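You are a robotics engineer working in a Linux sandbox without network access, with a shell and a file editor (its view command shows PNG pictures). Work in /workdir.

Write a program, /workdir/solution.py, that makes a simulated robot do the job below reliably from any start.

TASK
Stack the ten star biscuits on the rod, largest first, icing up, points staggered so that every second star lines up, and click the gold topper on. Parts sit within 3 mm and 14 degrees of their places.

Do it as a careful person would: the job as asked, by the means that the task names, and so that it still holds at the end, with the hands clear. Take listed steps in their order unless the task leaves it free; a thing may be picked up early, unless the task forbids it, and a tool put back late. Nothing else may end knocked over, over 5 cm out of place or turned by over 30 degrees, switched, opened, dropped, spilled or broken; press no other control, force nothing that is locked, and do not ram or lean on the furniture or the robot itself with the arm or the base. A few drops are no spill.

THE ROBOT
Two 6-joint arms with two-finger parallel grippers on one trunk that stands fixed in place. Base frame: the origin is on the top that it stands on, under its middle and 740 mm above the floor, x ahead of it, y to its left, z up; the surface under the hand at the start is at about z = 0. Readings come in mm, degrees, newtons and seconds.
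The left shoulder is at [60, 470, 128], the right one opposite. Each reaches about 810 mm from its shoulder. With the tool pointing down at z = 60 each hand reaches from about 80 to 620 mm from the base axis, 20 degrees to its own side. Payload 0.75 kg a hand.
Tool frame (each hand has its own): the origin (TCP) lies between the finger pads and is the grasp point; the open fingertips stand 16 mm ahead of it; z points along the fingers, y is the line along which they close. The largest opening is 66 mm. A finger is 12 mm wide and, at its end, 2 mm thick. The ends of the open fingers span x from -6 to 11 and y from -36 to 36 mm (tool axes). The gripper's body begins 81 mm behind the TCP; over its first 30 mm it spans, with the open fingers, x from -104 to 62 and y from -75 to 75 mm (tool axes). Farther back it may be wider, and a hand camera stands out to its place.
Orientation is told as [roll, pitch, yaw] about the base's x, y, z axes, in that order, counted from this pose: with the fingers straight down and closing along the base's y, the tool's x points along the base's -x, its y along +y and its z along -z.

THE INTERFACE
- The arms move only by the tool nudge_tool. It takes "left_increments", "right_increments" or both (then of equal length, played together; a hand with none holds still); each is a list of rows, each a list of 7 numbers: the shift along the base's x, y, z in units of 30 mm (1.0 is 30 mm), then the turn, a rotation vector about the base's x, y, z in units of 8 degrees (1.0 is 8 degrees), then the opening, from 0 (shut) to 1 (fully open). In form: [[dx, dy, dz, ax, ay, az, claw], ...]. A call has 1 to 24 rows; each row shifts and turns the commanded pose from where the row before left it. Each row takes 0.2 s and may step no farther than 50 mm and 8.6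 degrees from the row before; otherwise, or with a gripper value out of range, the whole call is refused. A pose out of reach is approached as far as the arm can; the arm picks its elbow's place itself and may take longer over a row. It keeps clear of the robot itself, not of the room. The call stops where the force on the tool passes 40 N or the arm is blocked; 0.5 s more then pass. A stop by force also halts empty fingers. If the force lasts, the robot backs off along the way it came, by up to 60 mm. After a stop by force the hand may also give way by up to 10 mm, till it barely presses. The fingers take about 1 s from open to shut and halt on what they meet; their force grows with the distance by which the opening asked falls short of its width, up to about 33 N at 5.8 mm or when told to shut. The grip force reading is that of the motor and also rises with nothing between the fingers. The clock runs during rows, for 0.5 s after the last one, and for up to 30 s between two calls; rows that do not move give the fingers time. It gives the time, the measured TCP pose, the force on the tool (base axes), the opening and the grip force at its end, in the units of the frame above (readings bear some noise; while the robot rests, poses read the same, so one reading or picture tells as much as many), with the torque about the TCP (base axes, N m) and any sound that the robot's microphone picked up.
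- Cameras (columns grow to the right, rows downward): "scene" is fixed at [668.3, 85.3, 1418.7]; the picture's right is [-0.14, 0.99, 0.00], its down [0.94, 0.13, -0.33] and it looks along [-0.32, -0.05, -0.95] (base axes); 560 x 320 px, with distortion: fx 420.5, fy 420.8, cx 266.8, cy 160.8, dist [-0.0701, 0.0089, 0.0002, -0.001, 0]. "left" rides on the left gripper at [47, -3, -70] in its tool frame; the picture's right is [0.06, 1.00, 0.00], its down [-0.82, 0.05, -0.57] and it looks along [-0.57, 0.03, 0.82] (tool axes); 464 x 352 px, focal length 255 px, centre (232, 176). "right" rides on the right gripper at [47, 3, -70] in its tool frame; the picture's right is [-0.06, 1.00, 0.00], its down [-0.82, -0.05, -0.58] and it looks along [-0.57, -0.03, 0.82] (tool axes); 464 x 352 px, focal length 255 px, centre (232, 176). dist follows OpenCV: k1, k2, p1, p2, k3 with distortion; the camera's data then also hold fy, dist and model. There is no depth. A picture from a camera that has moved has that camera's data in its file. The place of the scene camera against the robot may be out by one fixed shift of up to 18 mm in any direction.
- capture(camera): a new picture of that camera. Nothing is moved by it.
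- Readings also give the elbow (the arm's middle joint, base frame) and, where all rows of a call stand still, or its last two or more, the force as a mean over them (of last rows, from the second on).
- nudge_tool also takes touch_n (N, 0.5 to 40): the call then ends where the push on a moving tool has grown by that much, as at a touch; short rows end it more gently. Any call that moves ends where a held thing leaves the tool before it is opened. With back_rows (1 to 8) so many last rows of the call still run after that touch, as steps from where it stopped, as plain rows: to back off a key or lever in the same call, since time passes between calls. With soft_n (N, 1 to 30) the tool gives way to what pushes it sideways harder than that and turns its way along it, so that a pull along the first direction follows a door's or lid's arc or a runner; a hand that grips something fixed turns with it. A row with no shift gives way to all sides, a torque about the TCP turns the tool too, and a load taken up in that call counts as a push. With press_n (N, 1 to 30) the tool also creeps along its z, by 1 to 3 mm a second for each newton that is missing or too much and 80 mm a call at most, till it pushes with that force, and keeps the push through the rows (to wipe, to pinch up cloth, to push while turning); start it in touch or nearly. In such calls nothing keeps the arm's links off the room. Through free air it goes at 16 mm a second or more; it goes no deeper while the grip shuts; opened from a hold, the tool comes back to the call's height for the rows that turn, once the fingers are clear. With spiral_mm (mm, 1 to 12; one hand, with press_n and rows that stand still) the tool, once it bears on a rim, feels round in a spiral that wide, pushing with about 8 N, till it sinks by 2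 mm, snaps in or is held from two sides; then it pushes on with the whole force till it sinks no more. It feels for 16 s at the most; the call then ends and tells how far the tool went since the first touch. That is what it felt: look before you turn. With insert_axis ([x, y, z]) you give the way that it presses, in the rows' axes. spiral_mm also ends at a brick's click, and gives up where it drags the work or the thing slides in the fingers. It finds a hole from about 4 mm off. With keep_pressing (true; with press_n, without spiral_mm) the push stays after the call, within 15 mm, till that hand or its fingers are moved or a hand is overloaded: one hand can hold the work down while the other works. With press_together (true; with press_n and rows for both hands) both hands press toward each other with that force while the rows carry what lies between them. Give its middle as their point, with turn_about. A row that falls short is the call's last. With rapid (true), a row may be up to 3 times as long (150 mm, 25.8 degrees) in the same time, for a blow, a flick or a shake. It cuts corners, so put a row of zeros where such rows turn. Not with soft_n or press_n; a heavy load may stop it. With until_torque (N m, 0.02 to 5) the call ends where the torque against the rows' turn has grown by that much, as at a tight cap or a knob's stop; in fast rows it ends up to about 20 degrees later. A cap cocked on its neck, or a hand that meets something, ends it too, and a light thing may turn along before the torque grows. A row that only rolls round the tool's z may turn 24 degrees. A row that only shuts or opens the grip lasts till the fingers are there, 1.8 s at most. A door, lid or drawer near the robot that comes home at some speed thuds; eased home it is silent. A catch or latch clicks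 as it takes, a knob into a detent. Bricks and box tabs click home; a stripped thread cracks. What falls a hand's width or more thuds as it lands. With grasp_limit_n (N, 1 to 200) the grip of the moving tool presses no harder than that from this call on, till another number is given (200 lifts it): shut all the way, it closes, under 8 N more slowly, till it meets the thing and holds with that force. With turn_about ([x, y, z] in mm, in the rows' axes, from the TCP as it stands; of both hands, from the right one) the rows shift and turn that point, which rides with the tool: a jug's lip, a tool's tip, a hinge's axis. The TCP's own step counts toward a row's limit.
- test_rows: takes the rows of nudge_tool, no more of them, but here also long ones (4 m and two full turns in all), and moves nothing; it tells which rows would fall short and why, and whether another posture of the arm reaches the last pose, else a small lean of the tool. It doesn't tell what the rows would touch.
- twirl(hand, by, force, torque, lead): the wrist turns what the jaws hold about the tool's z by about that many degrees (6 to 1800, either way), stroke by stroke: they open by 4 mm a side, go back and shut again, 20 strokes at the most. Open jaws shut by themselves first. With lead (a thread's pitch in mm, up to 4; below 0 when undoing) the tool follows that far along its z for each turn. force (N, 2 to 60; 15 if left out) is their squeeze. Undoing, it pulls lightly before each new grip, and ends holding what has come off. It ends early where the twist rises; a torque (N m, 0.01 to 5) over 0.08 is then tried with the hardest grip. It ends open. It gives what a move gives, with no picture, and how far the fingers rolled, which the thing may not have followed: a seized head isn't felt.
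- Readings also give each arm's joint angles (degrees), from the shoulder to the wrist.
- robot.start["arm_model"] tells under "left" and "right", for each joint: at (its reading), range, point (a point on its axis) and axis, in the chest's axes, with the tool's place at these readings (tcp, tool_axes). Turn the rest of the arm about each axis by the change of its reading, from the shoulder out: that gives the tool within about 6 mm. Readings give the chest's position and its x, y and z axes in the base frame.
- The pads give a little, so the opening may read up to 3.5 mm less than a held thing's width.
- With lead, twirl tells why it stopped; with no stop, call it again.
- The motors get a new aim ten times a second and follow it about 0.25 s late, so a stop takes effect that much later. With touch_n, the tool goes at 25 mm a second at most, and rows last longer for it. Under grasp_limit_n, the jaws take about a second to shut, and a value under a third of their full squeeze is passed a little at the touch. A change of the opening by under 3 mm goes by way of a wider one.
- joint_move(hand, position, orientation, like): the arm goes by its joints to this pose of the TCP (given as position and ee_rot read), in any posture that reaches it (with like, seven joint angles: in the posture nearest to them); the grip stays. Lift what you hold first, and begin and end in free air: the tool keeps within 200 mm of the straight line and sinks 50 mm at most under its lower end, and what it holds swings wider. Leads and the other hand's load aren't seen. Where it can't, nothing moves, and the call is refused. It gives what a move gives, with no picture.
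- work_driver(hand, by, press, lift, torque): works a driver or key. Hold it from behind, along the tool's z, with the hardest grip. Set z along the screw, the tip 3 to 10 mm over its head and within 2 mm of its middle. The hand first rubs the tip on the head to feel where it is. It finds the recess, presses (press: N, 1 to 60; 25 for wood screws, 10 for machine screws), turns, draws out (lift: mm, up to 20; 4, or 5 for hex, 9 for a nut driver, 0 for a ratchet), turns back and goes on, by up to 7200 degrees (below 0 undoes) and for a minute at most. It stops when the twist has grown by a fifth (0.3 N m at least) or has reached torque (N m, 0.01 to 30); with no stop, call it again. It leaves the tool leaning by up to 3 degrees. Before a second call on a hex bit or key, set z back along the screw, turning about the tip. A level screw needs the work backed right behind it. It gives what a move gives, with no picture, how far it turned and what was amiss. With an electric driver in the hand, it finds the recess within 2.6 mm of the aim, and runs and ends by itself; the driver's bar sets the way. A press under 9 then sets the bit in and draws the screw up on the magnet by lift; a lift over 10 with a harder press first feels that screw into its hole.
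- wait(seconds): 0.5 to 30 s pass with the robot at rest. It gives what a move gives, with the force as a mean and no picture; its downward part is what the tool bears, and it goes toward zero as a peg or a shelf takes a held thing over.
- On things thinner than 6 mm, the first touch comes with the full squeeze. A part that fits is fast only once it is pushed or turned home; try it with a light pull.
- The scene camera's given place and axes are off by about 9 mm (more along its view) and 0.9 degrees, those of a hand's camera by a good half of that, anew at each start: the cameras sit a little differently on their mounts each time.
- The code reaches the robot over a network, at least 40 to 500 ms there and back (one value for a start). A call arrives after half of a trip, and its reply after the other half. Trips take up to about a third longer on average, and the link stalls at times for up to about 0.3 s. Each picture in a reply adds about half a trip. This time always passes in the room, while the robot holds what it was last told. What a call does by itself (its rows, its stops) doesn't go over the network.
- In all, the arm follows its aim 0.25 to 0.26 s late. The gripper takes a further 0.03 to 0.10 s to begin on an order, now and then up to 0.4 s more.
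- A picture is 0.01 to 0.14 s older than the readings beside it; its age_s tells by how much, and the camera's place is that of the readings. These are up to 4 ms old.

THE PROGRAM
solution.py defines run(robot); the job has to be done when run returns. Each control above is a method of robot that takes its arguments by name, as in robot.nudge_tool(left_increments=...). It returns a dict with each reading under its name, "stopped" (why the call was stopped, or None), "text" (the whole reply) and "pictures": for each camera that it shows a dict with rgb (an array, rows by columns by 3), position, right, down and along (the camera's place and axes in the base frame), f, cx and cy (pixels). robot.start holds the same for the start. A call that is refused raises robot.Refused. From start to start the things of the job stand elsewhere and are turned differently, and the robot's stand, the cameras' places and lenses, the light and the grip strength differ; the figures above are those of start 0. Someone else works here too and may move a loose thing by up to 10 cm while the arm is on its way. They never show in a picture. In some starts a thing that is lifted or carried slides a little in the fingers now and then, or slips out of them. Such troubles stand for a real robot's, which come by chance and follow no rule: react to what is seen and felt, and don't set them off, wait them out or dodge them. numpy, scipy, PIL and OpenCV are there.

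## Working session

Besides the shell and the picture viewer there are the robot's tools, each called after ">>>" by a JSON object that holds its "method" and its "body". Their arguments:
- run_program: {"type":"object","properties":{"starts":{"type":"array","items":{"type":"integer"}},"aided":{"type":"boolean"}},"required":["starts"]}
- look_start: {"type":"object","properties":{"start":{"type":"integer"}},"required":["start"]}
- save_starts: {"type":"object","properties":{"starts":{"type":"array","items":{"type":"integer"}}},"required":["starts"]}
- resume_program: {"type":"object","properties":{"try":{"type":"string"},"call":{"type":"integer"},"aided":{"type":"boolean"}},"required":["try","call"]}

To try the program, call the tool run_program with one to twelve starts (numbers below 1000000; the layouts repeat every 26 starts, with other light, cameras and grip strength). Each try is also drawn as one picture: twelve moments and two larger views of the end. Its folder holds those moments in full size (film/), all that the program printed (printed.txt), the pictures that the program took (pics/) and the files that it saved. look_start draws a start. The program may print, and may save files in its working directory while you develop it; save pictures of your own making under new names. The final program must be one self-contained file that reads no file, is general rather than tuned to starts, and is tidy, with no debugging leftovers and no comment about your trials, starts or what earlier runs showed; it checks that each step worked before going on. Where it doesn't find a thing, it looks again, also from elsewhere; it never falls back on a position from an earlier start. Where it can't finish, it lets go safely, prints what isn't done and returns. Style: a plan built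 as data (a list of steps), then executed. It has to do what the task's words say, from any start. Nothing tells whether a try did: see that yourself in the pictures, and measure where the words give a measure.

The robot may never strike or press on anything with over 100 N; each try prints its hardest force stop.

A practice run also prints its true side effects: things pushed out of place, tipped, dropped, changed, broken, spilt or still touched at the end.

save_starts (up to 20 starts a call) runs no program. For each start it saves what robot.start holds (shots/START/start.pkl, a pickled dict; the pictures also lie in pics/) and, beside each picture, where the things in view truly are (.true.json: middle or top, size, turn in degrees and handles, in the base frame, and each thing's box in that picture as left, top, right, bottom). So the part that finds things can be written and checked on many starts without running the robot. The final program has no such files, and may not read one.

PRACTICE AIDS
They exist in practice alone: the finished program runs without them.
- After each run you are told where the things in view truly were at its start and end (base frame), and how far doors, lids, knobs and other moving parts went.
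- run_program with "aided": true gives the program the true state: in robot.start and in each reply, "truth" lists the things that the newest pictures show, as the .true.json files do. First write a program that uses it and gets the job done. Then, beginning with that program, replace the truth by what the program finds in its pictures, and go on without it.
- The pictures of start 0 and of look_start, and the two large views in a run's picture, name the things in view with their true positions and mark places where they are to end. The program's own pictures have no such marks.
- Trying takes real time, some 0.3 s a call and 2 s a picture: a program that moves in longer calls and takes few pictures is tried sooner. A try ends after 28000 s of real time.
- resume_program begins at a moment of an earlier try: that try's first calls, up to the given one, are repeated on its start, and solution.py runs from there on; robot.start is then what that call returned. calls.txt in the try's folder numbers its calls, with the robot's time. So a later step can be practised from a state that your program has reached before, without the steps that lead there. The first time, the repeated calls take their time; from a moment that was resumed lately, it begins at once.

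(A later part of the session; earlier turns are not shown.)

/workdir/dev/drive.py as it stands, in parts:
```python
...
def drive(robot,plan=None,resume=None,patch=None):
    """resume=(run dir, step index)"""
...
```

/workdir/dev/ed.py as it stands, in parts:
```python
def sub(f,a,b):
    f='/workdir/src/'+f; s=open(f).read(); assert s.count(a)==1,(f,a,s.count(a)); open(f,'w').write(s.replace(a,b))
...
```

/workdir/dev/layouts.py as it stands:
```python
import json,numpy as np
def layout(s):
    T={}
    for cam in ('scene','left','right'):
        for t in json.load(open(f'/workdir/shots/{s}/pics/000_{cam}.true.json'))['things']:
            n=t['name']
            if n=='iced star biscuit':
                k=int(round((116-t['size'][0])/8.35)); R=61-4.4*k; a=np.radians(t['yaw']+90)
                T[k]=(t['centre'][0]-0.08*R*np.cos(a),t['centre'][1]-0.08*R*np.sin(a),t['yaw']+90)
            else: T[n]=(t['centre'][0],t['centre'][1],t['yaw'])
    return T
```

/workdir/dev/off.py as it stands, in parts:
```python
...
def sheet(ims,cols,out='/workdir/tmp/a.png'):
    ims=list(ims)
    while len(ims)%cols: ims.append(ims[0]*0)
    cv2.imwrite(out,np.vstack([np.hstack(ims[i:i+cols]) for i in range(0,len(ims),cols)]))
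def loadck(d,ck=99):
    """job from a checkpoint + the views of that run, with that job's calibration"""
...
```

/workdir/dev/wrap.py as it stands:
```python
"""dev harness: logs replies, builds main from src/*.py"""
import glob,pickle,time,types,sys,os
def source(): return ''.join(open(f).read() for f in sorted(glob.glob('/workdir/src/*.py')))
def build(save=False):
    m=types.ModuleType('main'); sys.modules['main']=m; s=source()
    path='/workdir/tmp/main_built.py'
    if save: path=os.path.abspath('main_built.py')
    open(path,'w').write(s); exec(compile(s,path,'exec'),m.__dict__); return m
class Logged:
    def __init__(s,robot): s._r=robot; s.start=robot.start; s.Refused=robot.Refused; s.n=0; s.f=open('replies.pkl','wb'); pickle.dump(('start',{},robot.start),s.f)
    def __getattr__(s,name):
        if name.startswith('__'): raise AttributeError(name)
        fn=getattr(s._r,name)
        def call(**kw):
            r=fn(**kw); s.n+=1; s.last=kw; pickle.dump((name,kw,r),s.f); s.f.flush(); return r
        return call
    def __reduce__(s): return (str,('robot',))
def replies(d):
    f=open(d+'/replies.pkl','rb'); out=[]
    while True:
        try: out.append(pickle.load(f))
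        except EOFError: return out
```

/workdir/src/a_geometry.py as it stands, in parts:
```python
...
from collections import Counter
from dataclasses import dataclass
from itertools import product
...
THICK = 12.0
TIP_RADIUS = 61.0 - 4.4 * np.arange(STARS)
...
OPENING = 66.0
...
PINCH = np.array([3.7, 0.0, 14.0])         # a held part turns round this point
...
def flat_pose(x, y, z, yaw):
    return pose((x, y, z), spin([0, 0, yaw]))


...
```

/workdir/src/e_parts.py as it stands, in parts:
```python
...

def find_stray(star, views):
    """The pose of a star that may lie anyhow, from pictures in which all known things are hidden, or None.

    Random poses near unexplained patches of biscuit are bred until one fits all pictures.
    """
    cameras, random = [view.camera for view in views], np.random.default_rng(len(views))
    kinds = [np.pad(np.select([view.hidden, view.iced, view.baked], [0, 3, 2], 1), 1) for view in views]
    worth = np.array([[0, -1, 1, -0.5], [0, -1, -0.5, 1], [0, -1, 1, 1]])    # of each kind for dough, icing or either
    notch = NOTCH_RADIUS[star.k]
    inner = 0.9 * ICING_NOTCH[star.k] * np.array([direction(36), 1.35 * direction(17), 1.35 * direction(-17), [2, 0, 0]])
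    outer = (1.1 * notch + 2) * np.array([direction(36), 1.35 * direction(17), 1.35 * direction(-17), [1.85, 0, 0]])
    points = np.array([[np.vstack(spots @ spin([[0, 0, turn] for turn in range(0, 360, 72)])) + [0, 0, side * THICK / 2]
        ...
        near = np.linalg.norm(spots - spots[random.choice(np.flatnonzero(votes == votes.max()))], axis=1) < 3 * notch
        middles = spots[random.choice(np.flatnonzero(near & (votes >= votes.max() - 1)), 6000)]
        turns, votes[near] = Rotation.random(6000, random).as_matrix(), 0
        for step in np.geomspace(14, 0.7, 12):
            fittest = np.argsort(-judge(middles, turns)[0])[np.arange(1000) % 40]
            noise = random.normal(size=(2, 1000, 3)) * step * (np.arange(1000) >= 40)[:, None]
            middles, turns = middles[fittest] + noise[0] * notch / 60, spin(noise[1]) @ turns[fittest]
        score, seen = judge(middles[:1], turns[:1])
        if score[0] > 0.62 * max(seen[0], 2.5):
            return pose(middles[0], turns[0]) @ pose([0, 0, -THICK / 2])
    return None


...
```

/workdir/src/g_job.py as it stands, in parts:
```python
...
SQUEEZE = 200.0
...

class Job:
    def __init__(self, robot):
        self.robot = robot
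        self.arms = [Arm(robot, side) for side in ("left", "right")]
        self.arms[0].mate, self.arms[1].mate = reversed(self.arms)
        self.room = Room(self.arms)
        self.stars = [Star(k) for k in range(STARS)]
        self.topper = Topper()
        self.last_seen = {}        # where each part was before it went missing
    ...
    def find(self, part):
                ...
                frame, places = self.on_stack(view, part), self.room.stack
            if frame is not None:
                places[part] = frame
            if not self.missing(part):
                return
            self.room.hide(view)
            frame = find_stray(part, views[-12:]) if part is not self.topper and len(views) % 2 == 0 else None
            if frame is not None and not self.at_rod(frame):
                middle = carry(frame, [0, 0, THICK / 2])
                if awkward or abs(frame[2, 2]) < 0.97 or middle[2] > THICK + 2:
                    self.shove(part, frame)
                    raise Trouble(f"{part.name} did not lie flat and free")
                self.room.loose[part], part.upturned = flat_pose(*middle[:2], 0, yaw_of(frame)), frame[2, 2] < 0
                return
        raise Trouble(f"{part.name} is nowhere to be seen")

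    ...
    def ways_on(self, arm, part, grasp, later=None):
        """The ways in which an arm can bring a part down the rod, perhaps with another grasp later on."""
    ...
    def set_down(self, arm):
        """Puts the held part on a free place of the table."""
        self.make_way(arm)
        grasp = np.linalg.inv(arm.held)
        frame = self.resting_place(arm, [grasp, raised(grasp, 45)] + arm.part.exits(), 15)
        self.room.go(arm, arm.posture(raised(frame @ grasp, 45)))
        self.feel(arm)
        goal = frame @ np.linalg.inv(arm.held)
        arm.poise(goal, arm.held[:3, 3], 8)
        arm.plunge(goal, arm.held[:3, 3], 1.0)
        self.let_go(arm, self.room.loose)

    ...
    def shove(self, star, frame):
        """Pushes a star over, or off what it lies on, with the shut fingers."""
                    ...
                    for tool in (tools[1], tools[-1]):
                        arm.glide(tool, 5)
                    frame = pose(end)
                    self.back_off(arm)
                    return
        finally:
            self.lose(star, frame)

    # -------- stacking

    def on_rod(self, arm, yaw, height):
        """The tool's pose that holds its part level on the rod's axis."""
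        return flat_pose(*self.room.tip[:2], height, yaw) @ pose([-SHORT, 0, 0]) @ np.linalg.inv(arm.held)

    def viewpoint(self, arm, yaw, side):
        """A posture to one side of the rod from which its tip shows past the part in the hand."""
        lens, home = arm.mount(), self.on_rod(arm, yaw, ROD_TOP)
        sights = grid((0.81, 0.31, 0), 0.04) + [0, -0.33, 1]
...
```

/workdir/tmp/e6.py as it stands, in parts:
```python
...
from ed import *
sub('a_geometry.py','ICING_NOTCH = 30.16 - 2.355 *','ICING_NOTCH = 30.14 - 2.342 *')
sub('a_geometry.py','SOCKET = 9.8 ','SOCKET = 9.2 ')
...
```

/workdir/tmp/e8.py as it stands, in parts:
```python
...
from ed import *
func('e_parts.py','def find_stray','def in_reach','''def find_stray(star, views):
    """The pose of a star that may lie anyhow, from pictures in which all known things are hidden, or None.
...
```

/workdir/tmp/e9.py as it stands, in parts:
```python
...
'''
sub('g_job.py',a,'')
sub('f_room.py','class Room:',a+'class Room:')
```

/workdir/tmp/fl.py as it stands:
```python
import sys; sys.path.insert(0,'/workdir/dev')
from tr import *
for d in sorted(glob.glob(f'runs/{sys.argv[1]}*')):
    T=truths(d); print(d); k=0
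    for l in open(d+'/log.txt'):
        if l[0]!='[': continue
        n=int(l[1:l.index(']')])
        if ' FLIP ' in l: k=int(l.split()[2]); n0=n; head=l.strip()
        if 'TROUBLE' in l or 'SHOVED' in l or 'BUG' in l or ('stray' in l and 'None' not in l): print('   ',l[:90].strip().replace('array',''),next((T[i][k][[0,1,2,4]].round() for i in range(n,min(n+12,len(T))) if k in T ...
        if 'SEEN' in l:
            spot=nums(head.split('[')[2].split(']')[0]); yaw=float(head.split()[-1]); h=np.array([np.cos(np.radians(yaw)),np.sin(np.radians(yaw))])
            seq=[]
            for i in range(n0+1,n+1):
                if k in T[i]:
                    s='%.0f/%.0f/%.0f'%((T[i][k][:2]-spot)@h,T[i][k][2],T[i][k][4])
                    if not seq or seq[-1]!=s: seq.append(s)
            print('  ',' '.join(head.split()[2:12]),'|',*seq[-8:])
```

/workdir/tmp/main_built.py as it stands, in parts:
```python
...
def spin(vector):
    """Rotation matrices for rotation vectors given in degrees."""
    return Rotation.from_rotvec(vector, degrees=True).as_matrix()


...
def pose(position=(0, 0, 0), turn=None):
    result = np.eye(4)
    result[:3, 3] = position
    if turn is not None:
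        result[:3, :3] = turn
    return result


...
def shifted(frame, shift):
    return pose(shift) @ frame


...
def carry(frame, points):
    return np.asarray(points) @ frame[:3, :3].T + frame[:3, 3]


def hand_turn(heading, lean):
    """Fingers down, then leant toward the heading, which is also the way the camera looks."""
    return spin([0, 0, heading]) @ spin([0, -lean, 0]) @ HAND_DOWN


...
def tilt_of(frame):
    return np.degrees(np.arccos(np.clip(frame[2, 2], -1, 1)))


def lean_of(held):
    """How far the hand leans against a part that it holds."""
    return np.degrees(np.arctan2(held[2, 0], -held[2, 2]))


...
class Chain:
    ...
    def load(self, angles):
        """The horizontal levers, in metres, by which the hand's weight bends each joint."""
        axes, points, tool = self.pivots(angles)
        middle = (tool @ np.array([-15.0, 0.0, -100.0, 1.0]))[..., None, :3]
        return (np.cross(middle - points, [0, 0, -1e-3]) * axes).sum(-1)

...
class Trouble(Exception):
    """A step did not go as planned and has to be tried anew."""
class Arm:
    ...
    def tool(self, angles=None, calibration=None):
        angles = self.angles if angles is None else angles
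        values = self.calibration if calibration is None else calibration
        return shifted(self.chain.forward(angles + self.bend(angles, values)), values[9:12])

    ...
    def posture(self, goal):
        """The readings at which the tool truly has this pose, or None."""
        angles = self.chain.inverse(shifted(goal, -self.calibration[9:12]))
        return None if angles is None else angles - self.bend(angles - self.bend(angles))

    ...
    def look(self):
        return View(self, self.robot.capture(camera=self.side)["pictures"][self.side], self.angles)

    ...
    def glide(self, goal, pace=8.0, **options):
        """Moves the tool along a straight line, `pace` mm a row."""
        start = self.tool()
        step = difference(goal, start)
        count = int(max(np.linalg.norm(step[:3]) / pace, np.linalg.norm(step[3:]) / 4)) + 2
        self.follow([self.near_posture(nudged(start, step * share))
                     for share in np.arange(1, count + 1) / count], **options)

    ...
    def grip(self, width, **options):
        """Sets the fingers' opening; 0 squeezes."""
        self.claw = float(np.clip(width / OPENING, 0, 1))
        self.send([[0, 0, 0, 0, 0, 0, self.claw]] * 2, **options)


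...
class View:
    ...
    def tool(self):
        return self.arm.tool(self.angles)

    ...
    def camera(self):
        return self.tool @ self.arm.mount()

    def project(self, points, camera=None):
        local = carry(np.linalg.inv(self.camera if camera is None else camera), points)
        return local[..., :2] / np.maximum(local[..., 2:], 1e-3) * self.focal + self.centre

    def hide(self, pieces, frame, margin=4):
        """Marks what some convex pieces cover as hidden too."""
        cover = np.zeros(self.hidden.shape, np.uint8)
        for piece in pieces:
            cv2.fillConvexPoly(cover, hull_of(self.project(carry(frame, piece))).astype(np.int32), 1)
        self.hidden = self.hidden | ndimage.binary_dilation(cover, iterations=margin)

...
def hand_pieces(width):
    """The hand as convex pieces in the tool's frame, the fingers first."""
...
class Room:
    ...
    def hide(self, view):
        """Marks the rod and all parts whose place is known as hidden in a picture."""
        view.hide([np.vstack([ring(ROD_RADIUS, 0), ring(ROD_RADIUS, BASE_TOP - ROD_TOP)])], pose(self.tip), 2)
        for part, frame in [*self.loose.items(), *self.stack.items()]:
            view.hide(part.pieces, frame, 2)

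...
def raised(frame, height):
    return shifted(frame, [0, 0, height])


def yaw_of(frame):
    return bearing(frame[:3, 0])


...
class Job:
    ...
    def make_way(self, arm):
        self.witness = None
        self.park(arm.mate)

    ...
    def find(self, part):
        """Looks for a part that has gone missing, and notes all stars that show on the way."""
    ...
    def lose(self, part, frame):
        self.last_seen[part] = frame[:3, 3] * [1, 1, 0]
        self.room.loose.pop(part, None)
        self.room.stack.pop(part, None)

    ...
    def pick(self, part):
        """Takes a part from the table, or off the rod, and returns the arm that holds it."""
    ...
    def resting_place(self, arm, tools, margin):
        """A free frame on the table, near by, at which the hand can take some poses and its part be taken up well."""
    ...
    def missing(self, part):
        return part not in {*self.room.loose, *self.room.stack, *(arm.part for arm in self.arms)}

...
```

```bash
cd /workdir && cat > dev/flip.py <<'EOF'
"""flip rig: picks a star and somersaults it, again and again; truth tells the outcome"""
import numpy as np, drive
def plan(m,jobs):
    from main import pose,spin,carry,hand_turn,PINCH,TIP_RADIUS,THICK,lean_of,hand_pieces,raised,shifted,grid,flat_pose,Trouble
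    m.Job.right_yaw=lambda job,s:0
    def swing(arm,pitches,press=0.5):
        star=arm.part; pinch=carry(np.linalg.inv(arm.held),PINCH); body=np.vstack(hand_pieces(66)[2:])
        def hand(pitch,lean):
            turn=spin([0,pitch,0]); low=(star.corners@turn.T); low=low[low[:,2].argmin()]
            spot=turn@pinch-low+[-TIP_RADIUS[star.k],0,-press]; spot[1]=0
            return pose(spot-hand_turn(0,lean)@PINCH,hand_turn(0,lean))
        def lean(p): return next(l for l in range(-66,0,2) if carry(hand(p,l),body)[:,2].min()>8)
        first=lean_of(arm.held)-lean(115)
        return [hand(p,max(lean(p),lean(115))) for p in (first,(first+104)/2,*pitches)],lean(115),first
    def turn(job,k,variant):
        star=job.stars[k]
        if job.missing(star): job.find(star)
        arm=next((a for a in job.arms if a.part),None) or job.pick(star)
        tools,lean,first=swing(arm,(104,118,133,153))
        out=shifted(tools[-1]@pose([0,0,-40]),[0,0,-10])
        job.make_way(arm)
        frame=job.resting_place(arm,[raised(tools[0],40),*tools,out],25)
        m.log('FLIP',k,arm.side,variant,'up' if not star.upturned else 'down','rel %.0f lean %d first %.0f'%(lean_of(arm.held),lean,first),frame[:2,3],m.yaw_of(frame))
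        job.room.go(arm,arm.posture(raised(frame@tools[0],40)))
        arm.glide(raised(frame@tools[0],8))
        n=dict(D=3,E=3,F=4)[variant]
        try:
            if variant!='D': arm.grip(0,grasp_limit_n=6)
            for t in tools[:n]: arm.glide(frame@t,2); arm.look()
            arm.grip(arm.width+4.5)
            arm.look()
            for t in tools[n:]: arm.glide(frame@t,2); arm.look()
        except Trouble: pass
        arm.grip(star.opening); arm.part=None; job.lose(star,frame)
        arm.glide(frame@out,4); arm.look(); arm.glide(raised(arm.tool(),60)); arm.look(); job.robot.capture(camera='scene'); m.log('SEEN',k)
    m.Job.turn=turn
    return [('survey',)]+[('turn',*j) for j in jobs]
EOF
cat > solution.py <<'EOF'
import sys,os; sys.path.insert(0,'/workdir/dev'); import drive, flip
import pickle,numpy as np
def run(robot):
    p=robot.start['left_position']
    s=min(range(8),key=lambda s:np.abs(np.subtract(pickle.load(open(f'/workdir/shots/{s}/start.pkl','rb'))['left_position'],p)).sum())
    k=[1,2,3,4,6,7,8,9][s]
    drive.drive(robot,lambda m:flip.plan(m,[(k,v) for v in ('DEFDEF','EFDEFD','FDEFDE')[s%3]]),patch=lambda m:setattr(m,'TRIES',6))
EOF
ls shots | tr '\n' ' '; ls shots/1; python -c "
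import pickle
for s in range(8): print(pickle.load(open(f'/workdir/shots/{s}/start.pkl','rb'))['left_position'])"
```

```text
0 1 10 11 12 13 14 15 16 17 18 19 2 20 21 22 23 24 25 3 4 5 6 7 8 9 pics
start.pkl
[342.7, 90.6, 218.9]
[315.5, 275.2, 320.7]
[319.9, 151.9, 219.0]
[373.4, 188.6, 219.7]
[278.1, 84.9, 278.5]
[290.1, 204.3, 315.7]
[321.3, 148.6, 219.3]
[318.9, 272.2, 300.8]
```

>>> {"method": "run_program", "body": {"starts": [0,1,2,3,4,5,6,7], "aided": true}}

```text
start 0: the program ran to its end; ended at 542 s after 344 calls; force stops 0; side effects: none; picture: runs/052_start0/film.png
truly, at the start (base frame, mm): biscuit tree stand middle [200.0, -87.0, 77.0], turned -86.0 degrees; iced star biscuit middle [484.0, -401.0, 6.0], turned 91.0 degrees; iced star biscuit middle [317.0, 77.0, 6.0], turned 42.0 degrees; iced star biscuit middle [341.0, 425.0, 6.0], turned -68.0 degrees; iced star biscuit middle [461.0, -251.0, 6.0], turned 82.0 degrees; iced star biscuit middle [315.0, 236.0, 6.0], turned -167.0 degrees; iced star biscuit middle [342.0, -280.0, 6.0], turned 93.0 degrees; iced star biscuit middle [522.0, -59.0, 6.0], turned 62.0 degrees; iced star biscuit middle [344.0, -176.0, 6.0], turned 177.0 degrees; iced star biscuit middle [419.0, -45.0, 6.0], turned -62.0 degrees; iced star biscuit middle [458.0, -142.0, 6.0], turned 166.0 degrees; star topper middle [305.0, -42.0, 23.0], turned 88.0 degrees
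truly, at the end (base frame, mm): biscuit tree stand middle [200.0, -87.0, 77.0], turned -86.0 degrees; iced star biscuit middle [484.0, -401.0, 6.0], turned 91.0 degrees; iced star biscuit middle [274.0, 114.0, 6.0], turned 162.0 degrees; iced star biscuit middle [341.0, 425.0, 6.0], turned -68.0 degrees; iced star biscuit middle [461.0, -251.0, 6.0], turned 82.0 degrees; iced star biscuit middle [315.0, 236.0, 6.0], turned -167.0 degrees; iced star biscuit middle [342.0, -280.0, 6.0], turned 93.0 degrees; iced star biscuit middle [522.0, -59.0, 6.0], turned 62.0 degrees; iced star biscuit middle [344.0, -176.0, 6.0], turned 177.0 degrees; iced star biscuit middle [419.0, -45.0, 6.0], turned -62.0 degrees; iced star biscuit middle [458.0, -142.0, 6.0], turned 166.0 degrees; star topper middle [305.0, -42.0, 23.0], turned 88.0 degrees
108 star 2 is not where it was

start 1: the program ran to its end; ended at 664 s after 328 calls; force stops 0; side effects: none; picture: runs/052_start1/film.png
truly, at the start (base frame, mm): biscuit tree stand middle [263.0, 5.0, 77.0], turned 15.0 degrees; iced star biscuit middle [304.0, -345.0, 6.0], turned 157.0 degrees; iced star biscuit middle [212.0, 190.0, 6.0], turned -32.0 degrees; iced star biscuit middle [488.0, 380.0, 6.0], turned 16.0 degrees; iced star biscuit middle [490.0, -117.0, 6.0], turned 128.0 degrees; iced star biscuit middle [289.0, 383.0, 6.0], turned -109.0 degrees; iced star biscuit middle [101.0, -31.0, 6.0], turned 10.0 degrees; iced star biscuit middle [447.0, 87.0, 6.0], turned 127.0 degrees; iced star biscuit middle [170.0, -178.0, 6.0], turned 68.0 degrees; iced star biscuit middle [430.0, 272.0, 6.0], turned -100.0 degrees; iced star biscuit middle [344.0, 244.0, 6.0], turned 4.0 degrees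; star topper middle [-30.0, 93.0, 23.0], turned -89.0 degrees
truly, at the end (base frame, mm): biscuit tree stand middle [263.0, 5.0, 77.0], turned 15.0 degrees; iced star biscuit middle [304.0, -345.0, 6.0], turned 157.0 degrees; iced star biscuit middle [212.0, 190.0, 6.0], turned -32.0 degrees; iced star biscuit middle [491.0, 310.0, 39.0], turned -151.0 degrees; iced star biscuit middle [490.0, -117.0, 6.0], turned 128.0 degrees; iced star biscuit middle [289.0, 383.0, 6.0], turned -109.0 degrees; iced star biscuit middle [101.0, -31.0, 6.0], turned 10.0 degrees; iced star biscuit middle [447.0, 87.0, 6.0], turned 127.0 degrees; iced star biscuit middle [170.0, -178.0, 6.0], turned 68.0 degrees; iced star biscuit middle [430.0, 272.0, 6.0], turned -100.0 degrees; iced star biscuit middle [344.0, 244.0, 6.0], turned 4.0 degrees; star topper middle [-30.0, 93.0, 23.0], turned -89.0 degrees
252 star 3 did not lie flat and free

start 2: the program ran to its end; ended at 508 s after 312 calls; force stops 0; side effects: none; picture: runs/052_start2/film.png
truly, at the start (base frame, mm): biscuit tree stand middle [211.0, -15.0, 77.0], turned -78.0 degrees; iced star biscuit middle [237.0, -341.0, 6.0], turned 174.0 degrees; iced star biscuit middle [52.0, 179.0, 6.0], turned -139.0 degrees; iced star biscuit middle [514.0, 297.0, 6.0], turned -164.0 degrees; iced star biscuit middle [372.0, 14.0, 6.0], turned -9.0 degrees; iced star biscuit middle [213.0, 381.0, 6.0], turned 145.0 degrees; iced star biscuit middle [134.0, -210.0, 6.0], turned 33.0 degrees; iced star biscuit middle [381.0, 193.0, 6.0], turned 73.0 degrees; iced star biscuit middle [409.0, -222.0, 6.0], turned -45.0 degrees; iced star biscuit middle [486.0, -131.0, 6.0], turned -8.0 degrees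; iced star biscuit middle [284.0, 163.0, 6.0], turned 77.0 degrees; star topper middle [200.0, 108.0, 23.0], turned 23.0 degrees
truly, at the end (base frame, mm): biscuit tree stand middle [211.0, -15.0, 77.0], turned -78.0 degrees; iced star biscuit middle [237.0, -341.0, 6.0], turned 174.0 degrees; iced star biscuit middle [52.0, 179.0, 6.0], turned -139.0 degrees; iced star biscuit middle [514.0, 297.0, 6.0], turned -164.0 degrees; iced star biscuit middle [299.0, 89.0, 40.0], turned 119.0 degrees; iced star biscuit middle [213.0, 381.0, 6.0], turned 145.0 degrees; iced star biscuit middle [134.0, -210.0, 6.0], turned 33.0 degrees; iced star biscuit middle [381.0, 193.0, 6.0], turned 73.0 degrees; iced star biscuit middle [409.0, -222.0, 6.0], turned -45.0 degrees; iced star biscuit middle [486.0, -131.0, 6.0], turned -8.0 degrees; iced star biscuit middle [284.0, 163.0, 6.0], turned 77.0 degrees; star topper middle [200.0, 108.0, 23.0], turned 23.0 degrees
80 the left arm was stopped: stopped in row 9 (left hand): the held thing left the tool; the commanded pose is now the measured one
140 star 4 did not lie flat and free
274 star 4 did not lie flat and free

start 3: the program ran to its end; ended at 802 s after 373 calls; force stops 0; side effects: none; picture: runs/052_start3/film.png
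truly, at the start (base frame, mm): biscuit tree stand middle [185.0, 23.0, 77.0], turned 35.0 degrees; iced star biscuit middle [116.0, -271.0, 6.0], turned -100.0 degrees; iced star biscuit middle [321.0, 460.0, 6.0], turned -76.0 degrees; iced star biscuit middle [446.0, 295.0, 6.0], turned -125.0 degrees; iced star biscuit middle [521.0, -113.0, 6.0], turned -3.0 degrees; iced star biscuit middle [265.0, 264.0, 6.0], turned -176.0 degrees; iced star biscuit middle [346.0, -169.0, 6.0], turned -139.0 degrees; iced star biscuit middle [512.0, 56.0, 6.0], turned 71.0 degrees; iced star biscuit middle [282.0, -407.0, 6.0], turned -112.0 degrees; iced star biscuit middle [400.0, -65.0, 6.0], turned -21.0 degrees; iced star biscuit middle [403.0, -312.0, 6.0], turned 47.0 degrees; star topper middle [256.0, -207.0, 23.0], turned -47.0 degrees
truly, at the end (base frame, mm): biscuit tree stand middle [185.0, 23.0, 77.0], turned 35.0 degrees; iced star biscuit middle [116.0, -271.0, 6.0], turned -100.0 degrees; iced star biscuit middle [321.0, 460.0, 6.0], turned -76.0 degrees; iced star biscuit middle [446.0, 295.0, 6.0], turned -125.0 degrees; iced star biscuit middle [521.0, -113.0, 6.0], turned -3.0 degrees; iced star biscuit middle [260.0, 287.0, 6.0], turned -44.0 degrees; iced star biscuit middle [346.0, -169.0, 6.0], turned -139.0 degrees; iced star biscuit middle [512.0, 56.0, 6.0], turned 71.0 degrees; iced star biscuit middle [282.0, -407.0, 6.0], turned -112.0 degrees; iced star biscuit middle [400.0, -65.0, 6.0], turned -21.0 degrees; iced star biscuit middle [403.0, -312.0, 6.0], turned 47.0 degrees; star topper middle [256.0, -207.0, 23.0], turned -47.0 degrees
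56 star 5 is not where it was
87 the left arm was stopped: stopped in row 9 (left hand): the held thing left the tool; the commanded pose is now the measured one
106 the left arm was stopped: stopped in row 9 (left hand): the held thing left the tool; the commanded pose is now the measured one
138 the left arm was stopped: stopped in row 2 (left hand): the held thing left the tool; the commanded pose is now the measured one
204 star 5 did not lie flat and free
251 star 5 did not lie flat and free
322 the left arm was stopped: stopped in row 10 (left hand): the held thing left the tool; the commanded pose is now the measured one

start 4: the program ran to its end; ended at 477 s after 292 calls; force stops 0; side effects: none; picture: runs/052_start4/film.png
truly, at the start (base frame, mm): biscuit tree stand middle [210.0, -28.0, 77.0], turned -8.0 degrees; iced star biscuit middle [83.0, -193.0, 6.0], turned 173.0 degrees; iced star biscuit middle [280.0, 143.0, 6.0], turned -152.0 degrees; iced star biscuit middle [460.0, 311.0, 6.0], turned 34.0 degrees; iced star biscuit middle [486.0, -70.0, 6.0], turned -110.0 degrees; iced star biscuit middle [134.0, 346.0, 6.0], turned 2.0 degrees; iced star biscuit middle [333.0, -356.0, 6.0], turned 98.0 degrees; iced star biscuit middle [504.0, 179.0, 6.0], turned 28.0 degrees; iced star biscuit middle [196.0, -241.0, 6.0], turned 170.0 degrees; iced star biscuit middle [368.0, -58.0, 6.0], turned 4.0 degrees; iced star biscuit middle [417.0, 77.0, 6.0], turned 159.0 degrees; star topper middle [187.0, -176.0, 23.0], turned 154.0 degrees
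truly, at the end (base frame, mm): biscuit tree stand middle [210.0, -28.0, 77.0], turned -8.0 degrees; iced star biscuit middle [83.0, -193.0, 6.0], turned 173.0 degrees; iced star biscuit middle [280.0, 143.0, 6.0], turned -152.0 degrees; iced star biscuit middle [460.0, 311.0, 6.0], turned 34.0 degrees; iced star biscuit middle [486.0, -70.0, 6.0], turned -110.0 degrees; iced star biscuit middle [134.0, 346.0, 6.0], turned 2.0 degrees; iced star biscuit middle [333.0, -356.0, 6.0], turned 98.0 degrees; iced star biscuit middle [360.0, -163.0, 6.0], turned -88.0 degrees; iced star biscuit middle [196.0, -241.0, 6.0], turned 170.0 degrees; iced star biscuit middle [368.0, -58.0, 6.0], turned 4.0 degrees; iced star biscuit middle [417.0, 77.0, 6.0], turned 159.0 degrees; star topper middle [187.0, -176.0, 23.0], turned 154.0 degrees
54 star 7 is not where it was
145 star 7 is not in the hand as it was
286 the right arm was stopped: stopped in row 2 (right hand): the held thing left the tool; the commanded pose is now the measured one

start 5: the program ran to its end; ended at 802 s after 369 calls; force stops 0; side effects: none; picture: runs/052_start5/film.png
truly, at the start (base frame, mm): biscuit tree stand middle [198.0, -62.0, 77.0], turned -96.0 degrees; iced star biscuit middle [238.0, -452.0, 6.0], turned -41.0 degrees; iced star biscuit middle [180.0, 109.0, 6.0], turned 123.0 degrees; iced star biscuit middle [250.0, 403.0, 6.0], turned 71.0 degrees; iced star biscuit middle [510.0, -118.0, 6.0], turned 151.0 degrees; iced star biscuit middle [55.0, 270.0, 6.0], turned 42.0 degrees; iced star biscuit middle [370.0, -141.0, 6.0], turned 149.0 degrees; iced star biscuit middle [451.0, 68.0, 6.0], turned 48.0 degrees; iced star biscuit middle [438.0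, -290.0, 6.0], turned -116.0 degrees; iced star biscuit middle [326.0, 232.0, 6.0], turned 26.0 degrees; iced star biscuit middle [319.0, 66.0, 6.0], turned -96.0 degrees; star topper middle [194.0, -271.0, 23.0], turned 97.0 degrees
truly, at the end (base frame, mm): biscuit tree stand middle [198.0, -62.0, 77.0], turned -96.0 degrees; iced star biscuit middle [238.0, -452.0, 6.0], turned -41.0 degrees; iced star biscuit middle [180.0, 109.0, 6.0], turned 123.0 degrees; iced star biscuit middle [250.0, 403.0, 6.0], turned 71.0 degrees; iced star biscuit middle [510.0, -118.0, 6.0], turned 151.0 degrees; iced star biscuit middle [55.0, 270.0, 6.0], turned 42.0 degrees; iced star biscuit middle [370.0, -141.0, 6.0], turned 149.0 degrees; iced star biscuit middle [451.0, 68.0, 6.0], turned 48.0 degrees; iced star biscuit middle [264.0, -322.0, 6.0], turned 118.0 degrees; iced star biscuit middle [326.0, 232.0, 6.0], turned 26.0 degrees; iced star biscuit middle [319.0, 66.0, 6.0], turned -96.0 degrees; star topper middle [194.0, -271.0, 23.0], turned 97.0 degrees
116 the right arm was stopped: stopped in row 7 (right hand): the held thing left the tool; the commanded pose is now the measured one
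130 star 8 is not where it was
240 star 8 did not lie flat and free
293 star 8 did not lie flat and free
363 the right arm was stopped: stopped in row 8 (right hand): the held thing left the tool; the commanded pose is now the measured one

start 6: the program ran to its end; ended at 571 s after 345 calls; force stops 0; side effects: none; picture: runs/052_start6/film.png
truly, at the start (base frame, mm): biscuit tree stand middle [251.0, 28.0, 77.0], turned -54.0 degrees; iced star biscuit middle [39.0, -306.0, 6.0], turned 106.0 degrees; iced star biscuit middle [324.0, 225.0, 6.0], turned -177.0 degrees; iced star biscuit middle [501.0, 98.0, 6.0], turned 45.0 degrees; iced star biscuit middle [274.0, -176.0, 6.0], turned 126.0 degrees; iced star biscuit middle [177.0, 345.0, 6.0], turned -84.0 degrees; iced star biscuit middle [448.0, -322.0, 6.0], turned -67.0 degrees; iced star biscuit middle [406.0, -105.0, 6.0], turned 98.0 degrees; iced star biscuit middle [221.0, -473.0, 6.0], turned -95.0 degrees; iced star biscuit middle [214.0, 220.0, 6.0], turned -116.0 degrees; iced star biscuit middle [91.0, -18.0, 6.0], turned -98.0 degrees; star topper middle [86.0, 180.0, 23.0], turned 160.0 degrees
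truly, at the end (base frame, mm): biscuit tree stand middle [251.0, 28.0, 77.0], turned -54.0 degrees; iced star biscuit middle [39.0, -306.0, 6.0], turned 106.0 degrees; iced star biscuit middle [324.0, 225.0, 6.0], turned -177.0 degrees; iced star biscuit middle [501.0, 98.0, 6.0], turned 45.0 degrees; iced star biscuit middle [274.0, -176.0, 6.0], turned 126.0 degrees; iced star biscuit middle [177.0, 345.0, 6.0], turned -84.0 degrees; iced star biscuit middle [448.0, -322.0, 6.0], turned -67.0 degrees; iced star biscuit middle [406.0, -105.0, 6.0], turned 98.0 degrees; iced star biscuit middle [358.0, 130.0, 6.0], turned -91.0 degrees; iced star biscuit middle [91.0, -18.0, 6.0], turned -98.0 degrees; star topper middle [86.0, 180.0, 23.0], turned 160.0 degrees
112 the left arm was stopped: stopped in row 9 (left hand): the held thing left the tool; the commanded pose is now the measured one
132 star 9 did not lie flat and free
205 star 9 did not lie flat and free

start 7: the program ran to its end; ended at 2477 s after 745 calls; force stops 0; side effects: none; picture: runs/052_start7/film.png
truly, at the start (base frame, mm): biscuit tree stand middle [293.0, 105.0, 77.0], turned -4.0 degrees; iced star biscuit middle [175.0, -209.0, 6.0], turned 14.0 degrees; iced star biscuit middle [64.0, 208.0, 6.0], turned -99.0 degrees; iced star biscuit middle [472.0, 367.0, 6.0], turned -144.0 degrees; iced star biscuit middle [530.0, -104.0, 6.0], turned 111.0 degrees; iced star biscuit middle [301.0, 340.0, 6.0], turned 109.0 degrees; iced star biscuit middle [347.0, -61.0, 6.0], turned -151.0 degrees; iced star biscuit middle [435.0, 65.0, 6.0], turned 10.0 degrees; iced star biscuit middle [348.0, -167.0, 6.0], turned -81.0 degrees; iced star biscuit middle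 [463.0, 246.0, 6.0], turned -124.0 degrees; iced star biscuit middle [567.0, -201.0, 6.0], turned -1.0 degrees; star topper middle [216.0, 417.0, 23.0], turned 121.0 degrees
truly, at the end (base frame, mm): biscuit tree stand middle [293.0, 105.0, 77.0], turned -4.0 degrees; iced star biscuit middle [175.0, -209.0, 6.0], turned 14.0 degrees; iced star biscuit middle [64.0, 208.0, 6.0], turned -99.0 degrees; iced star biscuit middle [472.0, 367.0, 6.0], turned -144.0 degrees; iced star biscuit middle [530.0, -104.0, 6.0], turned 111.0 degrees; iced star biscuit middle [301.0, 340.0, 6.0], turned 109.0 degrees; iced star biscuit middle [347.0, -61.0, 6.0], turned -151.0 degrees; iced star biscuit middle [435.0, 65.0, 6.0], turned 10.0 degrees; iced star biscuit middle [348.0, -167.0, 6.0], turned -81.0 degrees; iced star biscuit middle [463.0, 246.0, 6.0], turned -124.0 degrees; iced star biscuit middle [480.0, -197.0, 18.0], turned 30.0 degrees; star topper middle [216.0, 417.0, 23.0], turned 121.0 degrees
195 star 10 is nowhere to be seen
305 star 10 is nowhere to be seen
415 star 10 is nowhere to be seen
525 star 10 is nowhere to be seen
635 star 10 is nowhere to be seen
745 star 10 is nowhere to be seen
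gave up at turn [9, 'F'] Trouble('star 10 is nowhere to be seen')
```

```bash
cd /workdir && python tmp/fl.py 052 | grep -v 'nowhere\|did not lie\|left the\|stopped' | cut -c1-150
```

```text
runs/052_start0
   1 left D up rel 30 lean -66 first 96 | -56/97/94 -56/69/96 -55/60/96 -50/60/96 -46/60/96 -45/60/97 -30/58/113 7/6/180
    [104]   stray star 2 6 (([297.,  84.,  10.]), 178) [293.  83.   6. 180.]
    [108] TROUBLE star 2 is not where it was [235. 124.   6. 180.]
    [129]   stray star 2 8 (([238., 120.,   7.]), 179) [235. 124.   6. 180.]
   1 left E down rel 30 lean -66 first 96 | -43/92/90 -44/94/84 -49/63/84 -48/62/84 -47/57/84 -42/55/83 -38/55/81 13/6/0
   1 left F up rel 29 lean -66 first 95 | -60/58/96 -60/57/96 -56/53/96 -51/52/97 -48/52/101 -37/49/113 -37/49/114 -1/6/180
    [221]   stray star 2 6 (([263., 124.,  10.]), 178) [259. 122.   6. 180.]
   1 left D down rel 30 lean -66 first 96 | -45/92/85 -49/63/84 -49/55/84 -44/55/84 -36/55/83 16/6/0
   1 left E up rel 29 lean -66 first 95 | -55/88/95 -60/59/95 -60/57/95 -55/52/95 -51/52/96 -45/52/97 3/6/180
    [310]   stray star 2 6 (([269., 113.,   6.]), 180) [263. 113.   6. 180.]
   1 left F down rel 30 lean -66 first 96 | -45/92/84 -48/63/85 -49/62/85 -46/57/85 -41/55/84 -36/55/84 -24/53/71 15/6/0
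runs/052_start1
   2 left E up rel 30 lean -64 first 94 | -45/142/92 -47/91/94 -46/62/94 -47/61/94 -46/56/94 -42/56/98 -38/55/103 13/6/180
    [90]   stray star 3 2 (([500., 362.,  10.]), 179) [496. 377.   6. 180.]
   2 left F down rel 30 lean -64 first 94 | -47/57/86 -46/51/86 -41/51/84 -36/51/83 -35/51/83 -26/49/70 -24/49/70 15/6/0
   2 left D up rel 30 lean -64 first 94 | -45/89/94 -47/61/94 -46/56/94 -44/56/95 -43/56/96 -37/55/101 -34/54/108 -4/6/180
    [165]   stray star 3 2 (([489., 347.,  12.]), 177) [496. 358.   6. 180.]
   2 left E down rel 30 lean -64 first 94 | -45/89/86 -46/58/86 -45/58/86 -46/52/86 -42/51/86 -34/51/86 -37/50/90 -37/39/90
    [245]   stray star 3 12 (([447., 327.,  45.]), 107) [448. 348.  39.  90.]
    [252] SHOVED star 3 [463. 354.   0.] [473. 386.   6.   0.]
   2 left F up rel 24 lean -64 first 88 | -40/90/88 -40/61/88 -40/56/88 -40/55/88 -43/56/88 -36/56/93 -22/55/107 29/6/180
    [295]   stray star 3 2 (([514., 374.,   9.]), 177) [520. 382.   6. 180.]
   2 left D down rel 30 lean -66 first 96 | -41/85/86 -40/58/84 -41/49/84 -37/53/83 -37/52/83 -31/49/84 -34/47/90 -35/39/90
runs/052_start2
   3 left F up rel 24 lean -64 first 88 | -36/52/88 -39/52/88 -31/52/88 -19/51/87 -16/51/90 -8/51/99 -8/51/100 30/6/180
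    [96]   stray star 4 4 (([394.,  56.,   7.]), 179) [398.  64.   6. 180.]
   3 left D down rel 25 lean -64 first 89 | -39/145/93 -40/89/93 -40/62/92 -43/51/91 -44/53/92 -37/53/92 -35/51/90
    [134]   stray star 4 2 (([350.,  59.,  44.]), 90) [350.  62.  51.  90.]
    [140] SHOVED star 4 [375.  74.   0.] [398.  88.   6.   0.]
   3 right E up rel 29 lean -64 first 93 | -50/44/93 -50/44/94 -51/44/92 -47/44/92 -39/44/92 -41/43/90 -31/44/103 -2/6/180
    [184]   stray star 4 2 (([379.,  77.,  10.]), 175) [384.  82.   6. 180.]
   3 right F down rel 30 lean -64 first 94 | -42/80/90 -40/44/88 -40/43/89 -41/44/89 -38/44/86 -33/44/80 -23/42/68 8/6/0
   3 left D up rel 24 lean -64 first 88 | -33/137/87 -34/88/87 -35/59/88 -34/51/88 -36/53/88 -32/52/88 -30/51/90 -30/43/90
    [267]   stray star 4 4 (([363.,  35.,  38.]), 93) [371.  35.  43.  90.]
    [274] SHOVED star 4 [343.  15.   0.] [328.  11.   6.   0.]
   3 left E up rel 24 lean -64 first 88 | -43/55/88 -43/54/88 -43/48/88 -44/48/88 -38/47/88 -36/46/90 -27/44/90 -27/40/90
runs/052_start3
    [56] TROUBLE star 5 is not where it was [ 111. -270.    6.    0.]
   4 left D up rel 18 lean -62 first 80 | -41/53/80 -42/46/80 -35/46/88 -34/46/89 -33/46/90 -34/46/90 -19/46/107 -4/6/180
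    [97]   stray star 5 2 (([253., 327.,  14.]), 175) [256. 322.   6. 180.]
    [114]   stray star 5 2 (([253., 325.,  11.]), 176) [256. 319.   6. 180.]
   4 left E down rel 25 lean -62 first 87 | -34/51/93 -35/51/94 -35/42/94 -38/43/97 -33/42/91 -33/42/90 -32/42/90 -37/37/90
    [198]   stray star 5 12 (([218., 335.,  37.]), 93) [222. 341.  37.  90.]
    [204] SHOVED star 5 [231. 312.   0.] [243. 303.   6.   0.]
   4 left F up rel 24 lean -62 first 86 | -36/53/87 -36/52/87 -36/46/86 -38/46/82 -32/46/90 -19/46/107 -18/46/107 12/6/180
    [245]   stray star 5 2 (([260., 319.,  16.]), 177) [272. 313.   6. 180.]
    [251] SHOVED star 5 [260. 293.   0.] [266. 262.   6. 180.]
    [261]   stray star 5 4 (([257., 264.,   8.]), 178) [266. 262.   6. 180.]
   4 left D down rel 25 lean -62 first 87 | -34/81/93 -35/51/94 -35/42/94 -36/43/96 -31/42/91 -31/42/90 -19/42/73 5/6/0
   4 left E up rel 24 lean -62 first 86 | -42/47/87 -43/46/87 -42/40/86 -44/40/84 -38/39/92 -39/39/90 -30/39/104 -12/6/180
    [340]   stray star 5 6 (([256., 284.,  10.]), 179) [257. 292.   6. 180.]
   4 left F down rel 24 lean -62 first 86 | -36/51/94 -37/50/94 -35/42/94 -37/43/96 -31/42/90 -21/42/75 -21/42/74 -5/6/0
runs/052_start4
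    [54] TROUBLE star 7 is not where it was [  84. -188.    6.    0.]
   6 left E up rel 18 lean -58 first 76 | -35/108/75 -35/71/75 -33/47/76 -33/44/76 -33/38/76 -24/38/76 -23/38/76 -62/6/0
   6 left F up rel 18 lean -58 first 76 | -33/47/76 -34/46/76 -33/39/76 -23/39/76 -23/38/76 -23/39/76 -15/37/76 -45/6/0
    [145] TROUBLE star 7 is not in the hand as it was [470. 120.   6.   0.]
   6 left D up rel 17 lean -58 first 75 | -37/75/71 -37/68/74 -39/37/76 -37/38/76 -38/37/76 -27/32/76 -26/36/76 -59/6/0
   6 left E up rel 18 lean -58 first 76 | -39/65/74 -38/48/76 -38/47/76 -38/37/76 -38/36/76 -29/34/77 -28/34/77 -55/6/0
   6 right F up rel 23 lean -60 first 83 | -30/40/84 -30/34/84 -32/34/84 -26/33/89 -19/34/100 -19/34/101 -76/9/4 -77/6/0
   6 right D up rel 17 lean -58 first 75 | -37/32/75 -28/32/79 -27/32/79 -24/32/82 -24/32/83 -23/32/84 -20/31/90 17/6/180
runs/052_start5
   7 right F up rel 17 lean -56 first 73 | -32/35/74 -33/30/75 -21/30/75 -15/30/83 -12/29/90 -13/29/87 -32/21/33 -42/6/0
   7 right D up rel 17 lean -56 first 73 | -33/38/74 -34/30/74 -28/30/78 -23/30/78 -21/30/83 -16/29/91 -5/29/112 -69/6/0
    [130] TROUBLE star 8 is not where it was [ 214. -316.    6.    0.]
   7 right E up rel 24 lean -56 first 80 | -25/69/82 -26/41/81 -27/40/81 -27/33/81 -28/33/79 -24/33/86 -21/32/90 -20/27/90
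    [234]   stray star 8 12 (([ 250., -349.,   28.]), 85) [ 228. -364.    6.    0.]
    [240] SHOVED star 8 [ 235. -358.    0.] [ 228. -364.    6.    0.]
   7 right F up rel 24 lean -56 first 80 | -32/37/81 -32/30/81 -33/30/79 -33/30/78 -29/30/86 -21/30/100 -29/23/86 -28/22/90
    [287]   stray star 8 4 (([ 249., -348.,   24.]), 84) [ 225. -362.    6.    0.]
    [293] SHOVED star 8 [ 231. -353.    0.] [ 225. -362.    6.    0.]
   7 right D up rel 23 lean -56 first 79 | -33/30/80 -30/29/85 -28/29/88 -28/29/89 -18/30/106 -6/9/180 -9/6/180 -8/6/180
    [335]   stray star 8 2 (([ 253., -323.,    9.]), 173) [ 251. -320.    6.  180.]
   7 right E down rel 21 lean -56 first 77 | -27/30/106 -28/29/106 -20/28/106 -26/27/119 -15/28/96 -15/28/95 -6/28/78 5/6/0
runs/052_start6
   8 left D up rel 11 lean -54 first 65 | -36/61/65 -34/30/65 -35/24/65 -23/24/66 -22/24/66 -41/6/0
   8 left E up rel 11 lean -54 first 65 | -26/33/66 -26/28/66 -17/28/69 -12/28/68 -15/27/60 -9/28/70 0/27/90 10/6/180
    [126]   stray star 9 4 (([217., 199.,  11.]), 163) [211. 193.   6. 180.]
    [132] SHOVED star 9 [221. 184.   0.] [222. 158.   6. 180.]
    [142]   stray star 9 4 (([228., 163.,   9.]), 172) [222. 158.   6. 180.]
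   8 right F down rel 25 lean -56 first 81 | -30/28/102 -25/31/101 -14/29/101 -9/27/90 -8/28/90 -7/27/89 -8/27/90 -6/22/90
    [199]   stray star 9 8 (([324., 112.,  23.]), 102) [313. 112.  22.  90.]
    [205] SHOVED star 9 [335. 101.   0.] [329.  89.   6.   0.]
   8 left D up rel 18 lean -54 first 72 | -34/77/67 -34/60/72 -36/32/72 -36/24/72 -35/24/72 -30/24/72 -23/24/72 -37/6/0
   8 left E up rel 18 lean -54 first 72 | -36/79/64 -31/64/73 -32/31/72 -33/29/72 -33/28/72 -24/28/72 -24/30/72 -44/6/0
   8 left F up rel 17 lean -54 first 71 | -24/24/72 -22/24/74 -21/24/74 -27/23/60 -13/23/91 -3/23/116 18/6/180 19/6/180
runs/052_start7
   9 right E up rel 23 lean -54 first 77 | -21/64/76 -22/30/78 -23/26/78 -22/25/78 -25/21/77 -19/22/77 -15/21/90 -11/18/90
```

```bash
cd /workdir && cat > tmp/e10.py <<'EOF'
import sys; sys.path.insert(0,'/workdir/dev')
from ed import *
sub('g_job.py','''                middle = carry(frame, [0, 0, THICK / 2])
                if awkward or abs(frame[2, 2]) < 0.97 or middle[2] > THICK + 2:
                    self.shove(part, frame)
                    raise Trouble(f"{part.name} did not lie flat and free")
                self.room.loose[part], part.upturned = flat_pose(*middle[:2], 0, yaw_of(frame)), frame[2, 2] < 0
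''','''                if awkward or abs(frame[2, 2]) < 0.95:
                    self.shove(part, frame)
                    raise Trouble(f"{part.name} did not lie flat and free")
                x, y, _ = carry(frame, [0, 0, THICK / 2])
                self.room.loose[part], part.upturned = flat_pose(x, y, 0, yaw_of(frame)), frame[2, 2] < 0
''')
sub('g_job.py','''    # -------- stacking
''','''    def turn_over(self, arm):
        """Stands the held star on its front point and tips it over that, pinched lightly and at last loosely."""
        star, tools = arm.part, somersault(arm.part, arm.held)
        start, end = raised(tools[0], 40), raised(tools[-1] @ pose([0, 0, -40]), -10)
        self.make_way(arm)
        frame = self.resting_place(arm, [start, *tools, end], 25)
        self.room.go(arm, arm.posture(frame @ start))
        arm.glide(raised(frame @ tools[0], 8))
        arm.grip(0, grasp_limit_n=6)
        arm.part = None
        self.lose(star, frame)
        with suppress(Trouble):    # the star may fall over early
            for tool in tools[:-2]:
                arm.glide(frame @ tool, 2)
            arm.grip(arm.width + 4.5)
            for tool in tools[-2:]:
                arm.glide(frame @ tool, 2)
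        arm.grip(star.opening, grasp_limit_n=SQUEEZE)
        arm.glide(frame @ end, 4)
        arm.glide(raised(arm.tool(), 60))

    # -------- stacking
''')
sub('g_job.py','''class Job:''','''def somersault(star, held):
    """The tool's poses, from a place on the table, that tip a held star ever farther over its front point."""
    pinch, body = carry(np.linalg.inv(held), PINCH), np.vstack(hand_pieces(OPENING)[2:])

    def hand(pitch, lean):
        turn = spin([0, pitch, 0])
        foot = min(star.corners @ turn.T, key=lambda corner: corner[2])
        press = np.interp(pitch, (60, 90), (0, 0.5 + 0.35 * star.k))
        spot = (turn @ pinch - foot - [TIP_RADIUS[star.k], 0, press]) * [1, 0, 1]
        return pose(spot - hand_turn(0, lean) @ PINCH, hand_turn(0, lean))

    def flattest(pitch):
        return next(lean for lean in range(-66, 0, 2) if carry(hand(pitch, lean), body)[:, 2].min() > 7)

    first = lean_of(held) - flattest(115)
    return [hand(pitch, max(flattest(pitch), flattest(115))) for pitch in (*np.linspace(first, 118, 4), 133, 153)]


class Job:''')
sub('g_job.py','''        grasp = np.linalg.inv(arm.held)
        ways = self.ways_on(arm, part, grasp) or''','''        if part.upturned:
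            self.turn_over(arm)
            raise Trouble(f"{part.name} lay upside down")
        grasp = np.linalg.inv(arm.held)
        ways = self.ways_on(arm, part, grasp) or''')
sub('a_geometry.py','from dataclasses','from contextlib import suppress\nfrom dataclasses')
sub('e_parts.py','def find_stray(star, views):','def find_stray(star, views, least):')
sub('e_parts.py','until one fits all pictures.','until one fits all pictures at `least` so well.')
sub('e_parts.py','score[0] > 0.62 *','score[0] > least *')
EOF
python tmp/e10.py; cat tmp/s3.py
```

```text
import sys,time; sys.path.insert(0,'/workdir/dev')
from off import *
from tr import truths
def report(job,views,k,tr,tag,known):
    st=job.stars[k]; st.__init__(k)
    for v in views:
        for p,f in known:
            if p is not st: v.hide(p.pieces,f,2)
        v.hide([np.vstack([m.ring(4,22,8),m.ring(4,153,8)])],m.pose(job.room.tip*[1,1,0]),2)
    t0=time.process_time(); f=m.find_stray(st,views)
    if f is None: return print(tag,'none')
    mid=m.carry(f,[0,0,6]); top=m.carry(f,st.corners)[:,2]
    print(tag,len(views),mid.round(),'tilt %.0f'%m.tilt_of(f),'z %.0f..%.0f'%(top.min(),top.max()),'| true',tr[[0,1,2,4]].round(),'%.1fs'%(time.process_time()-t0))
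    return f
if __name__=='__main__':
  for d,k,a in (('048_start6',0,82),('045_start12',1,126),('045_start13',0,74)):
    job,views=loadck(d); T=truths('runs/'+d); ns=[n for n in sorted(views) if n>=a and views[n].camera[2,3]>200]
    tr=next(T[n][k] for n in range(a+6,len(T)) if k in T[n])
    for cnt in (3,5,8,12):
        report(job,[views[n] for n in ns[:cnt]],k,tr,d,[*job.room.loose.items(),*job.room.stack.items()])
```

```bash
cd /workdir && cat > tmp/s5.py <<'EOF'
import sys,time; sys.path.insert(0,'/workdir/dev')
from off import *
job,views=loadck('052_start7'); st=job.stars[9]
ns=[n for n in sorted(views) if n>=86 and views[n].camera[2,3]>200][:24]; print(ns)
for n in ns: job.room.hide(views[n])
for least in (0.62,0.5,0.4,0.3):
  for cnt in (2,4,8,12):
    f=m.find_stray(st,[views[n] for n in ns[:cnt]],least)
    print(least,cnt,None if f is None else (m.carry(f,[0,0,6]).round(),round(m.tilt_of(f))))
ims=[]
for n in ns[:12]:
    v=views[n]; p=v.project([[480,-197,18]])[0].astype(int); im=np.pad(v.rgb.astype(np.uint8)[:,:,::-1],((200,200),(200,200),(0,0))); 
    k=np.pad(np.dstack([v.hidden,v.iced,v.baked]).astype(np.uint8)*255,((200,200),(200,200),(0,0)))
    p=np.clip(p+200,40,[824,712]); ims.append(cv2.resize(np.vstack([x[p[1]-40:p[1]+40,p[0]-40:p[0]+40] for x in (im,k)]),None,fx=2,fy=2))
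sheet(ims,6)
EOF
python tmp/s5.py
```

```text
[88, 90, 92, 94, 96, 99, 101, 104, 106, 108, 111, 113, 116, 118, 120, 122, 125, 127, 129, 131, 133, 135, 137, 139]
0.62 2 None
0.62 4 None
0.62 8 None
0.62 12 None
0.5 2 None
0.5 4 None
0.5 8 None
0.5 12 None
0.4 2 None
0.4 4 (array([691., 589.,  35.]), 129)
0.4 8 (array([694., 601.,  30.]), 53)
0.4 12 (array([ 483., -198.,   17.]), 126)
0.3 2 None
0.3 4 (array([691., 589.,  35.]), 129)
0.3 8 (array([ 483., -200.,   15.]), 108)
0.3 12 (array([ 483., -198.,   17.]), 126)
```

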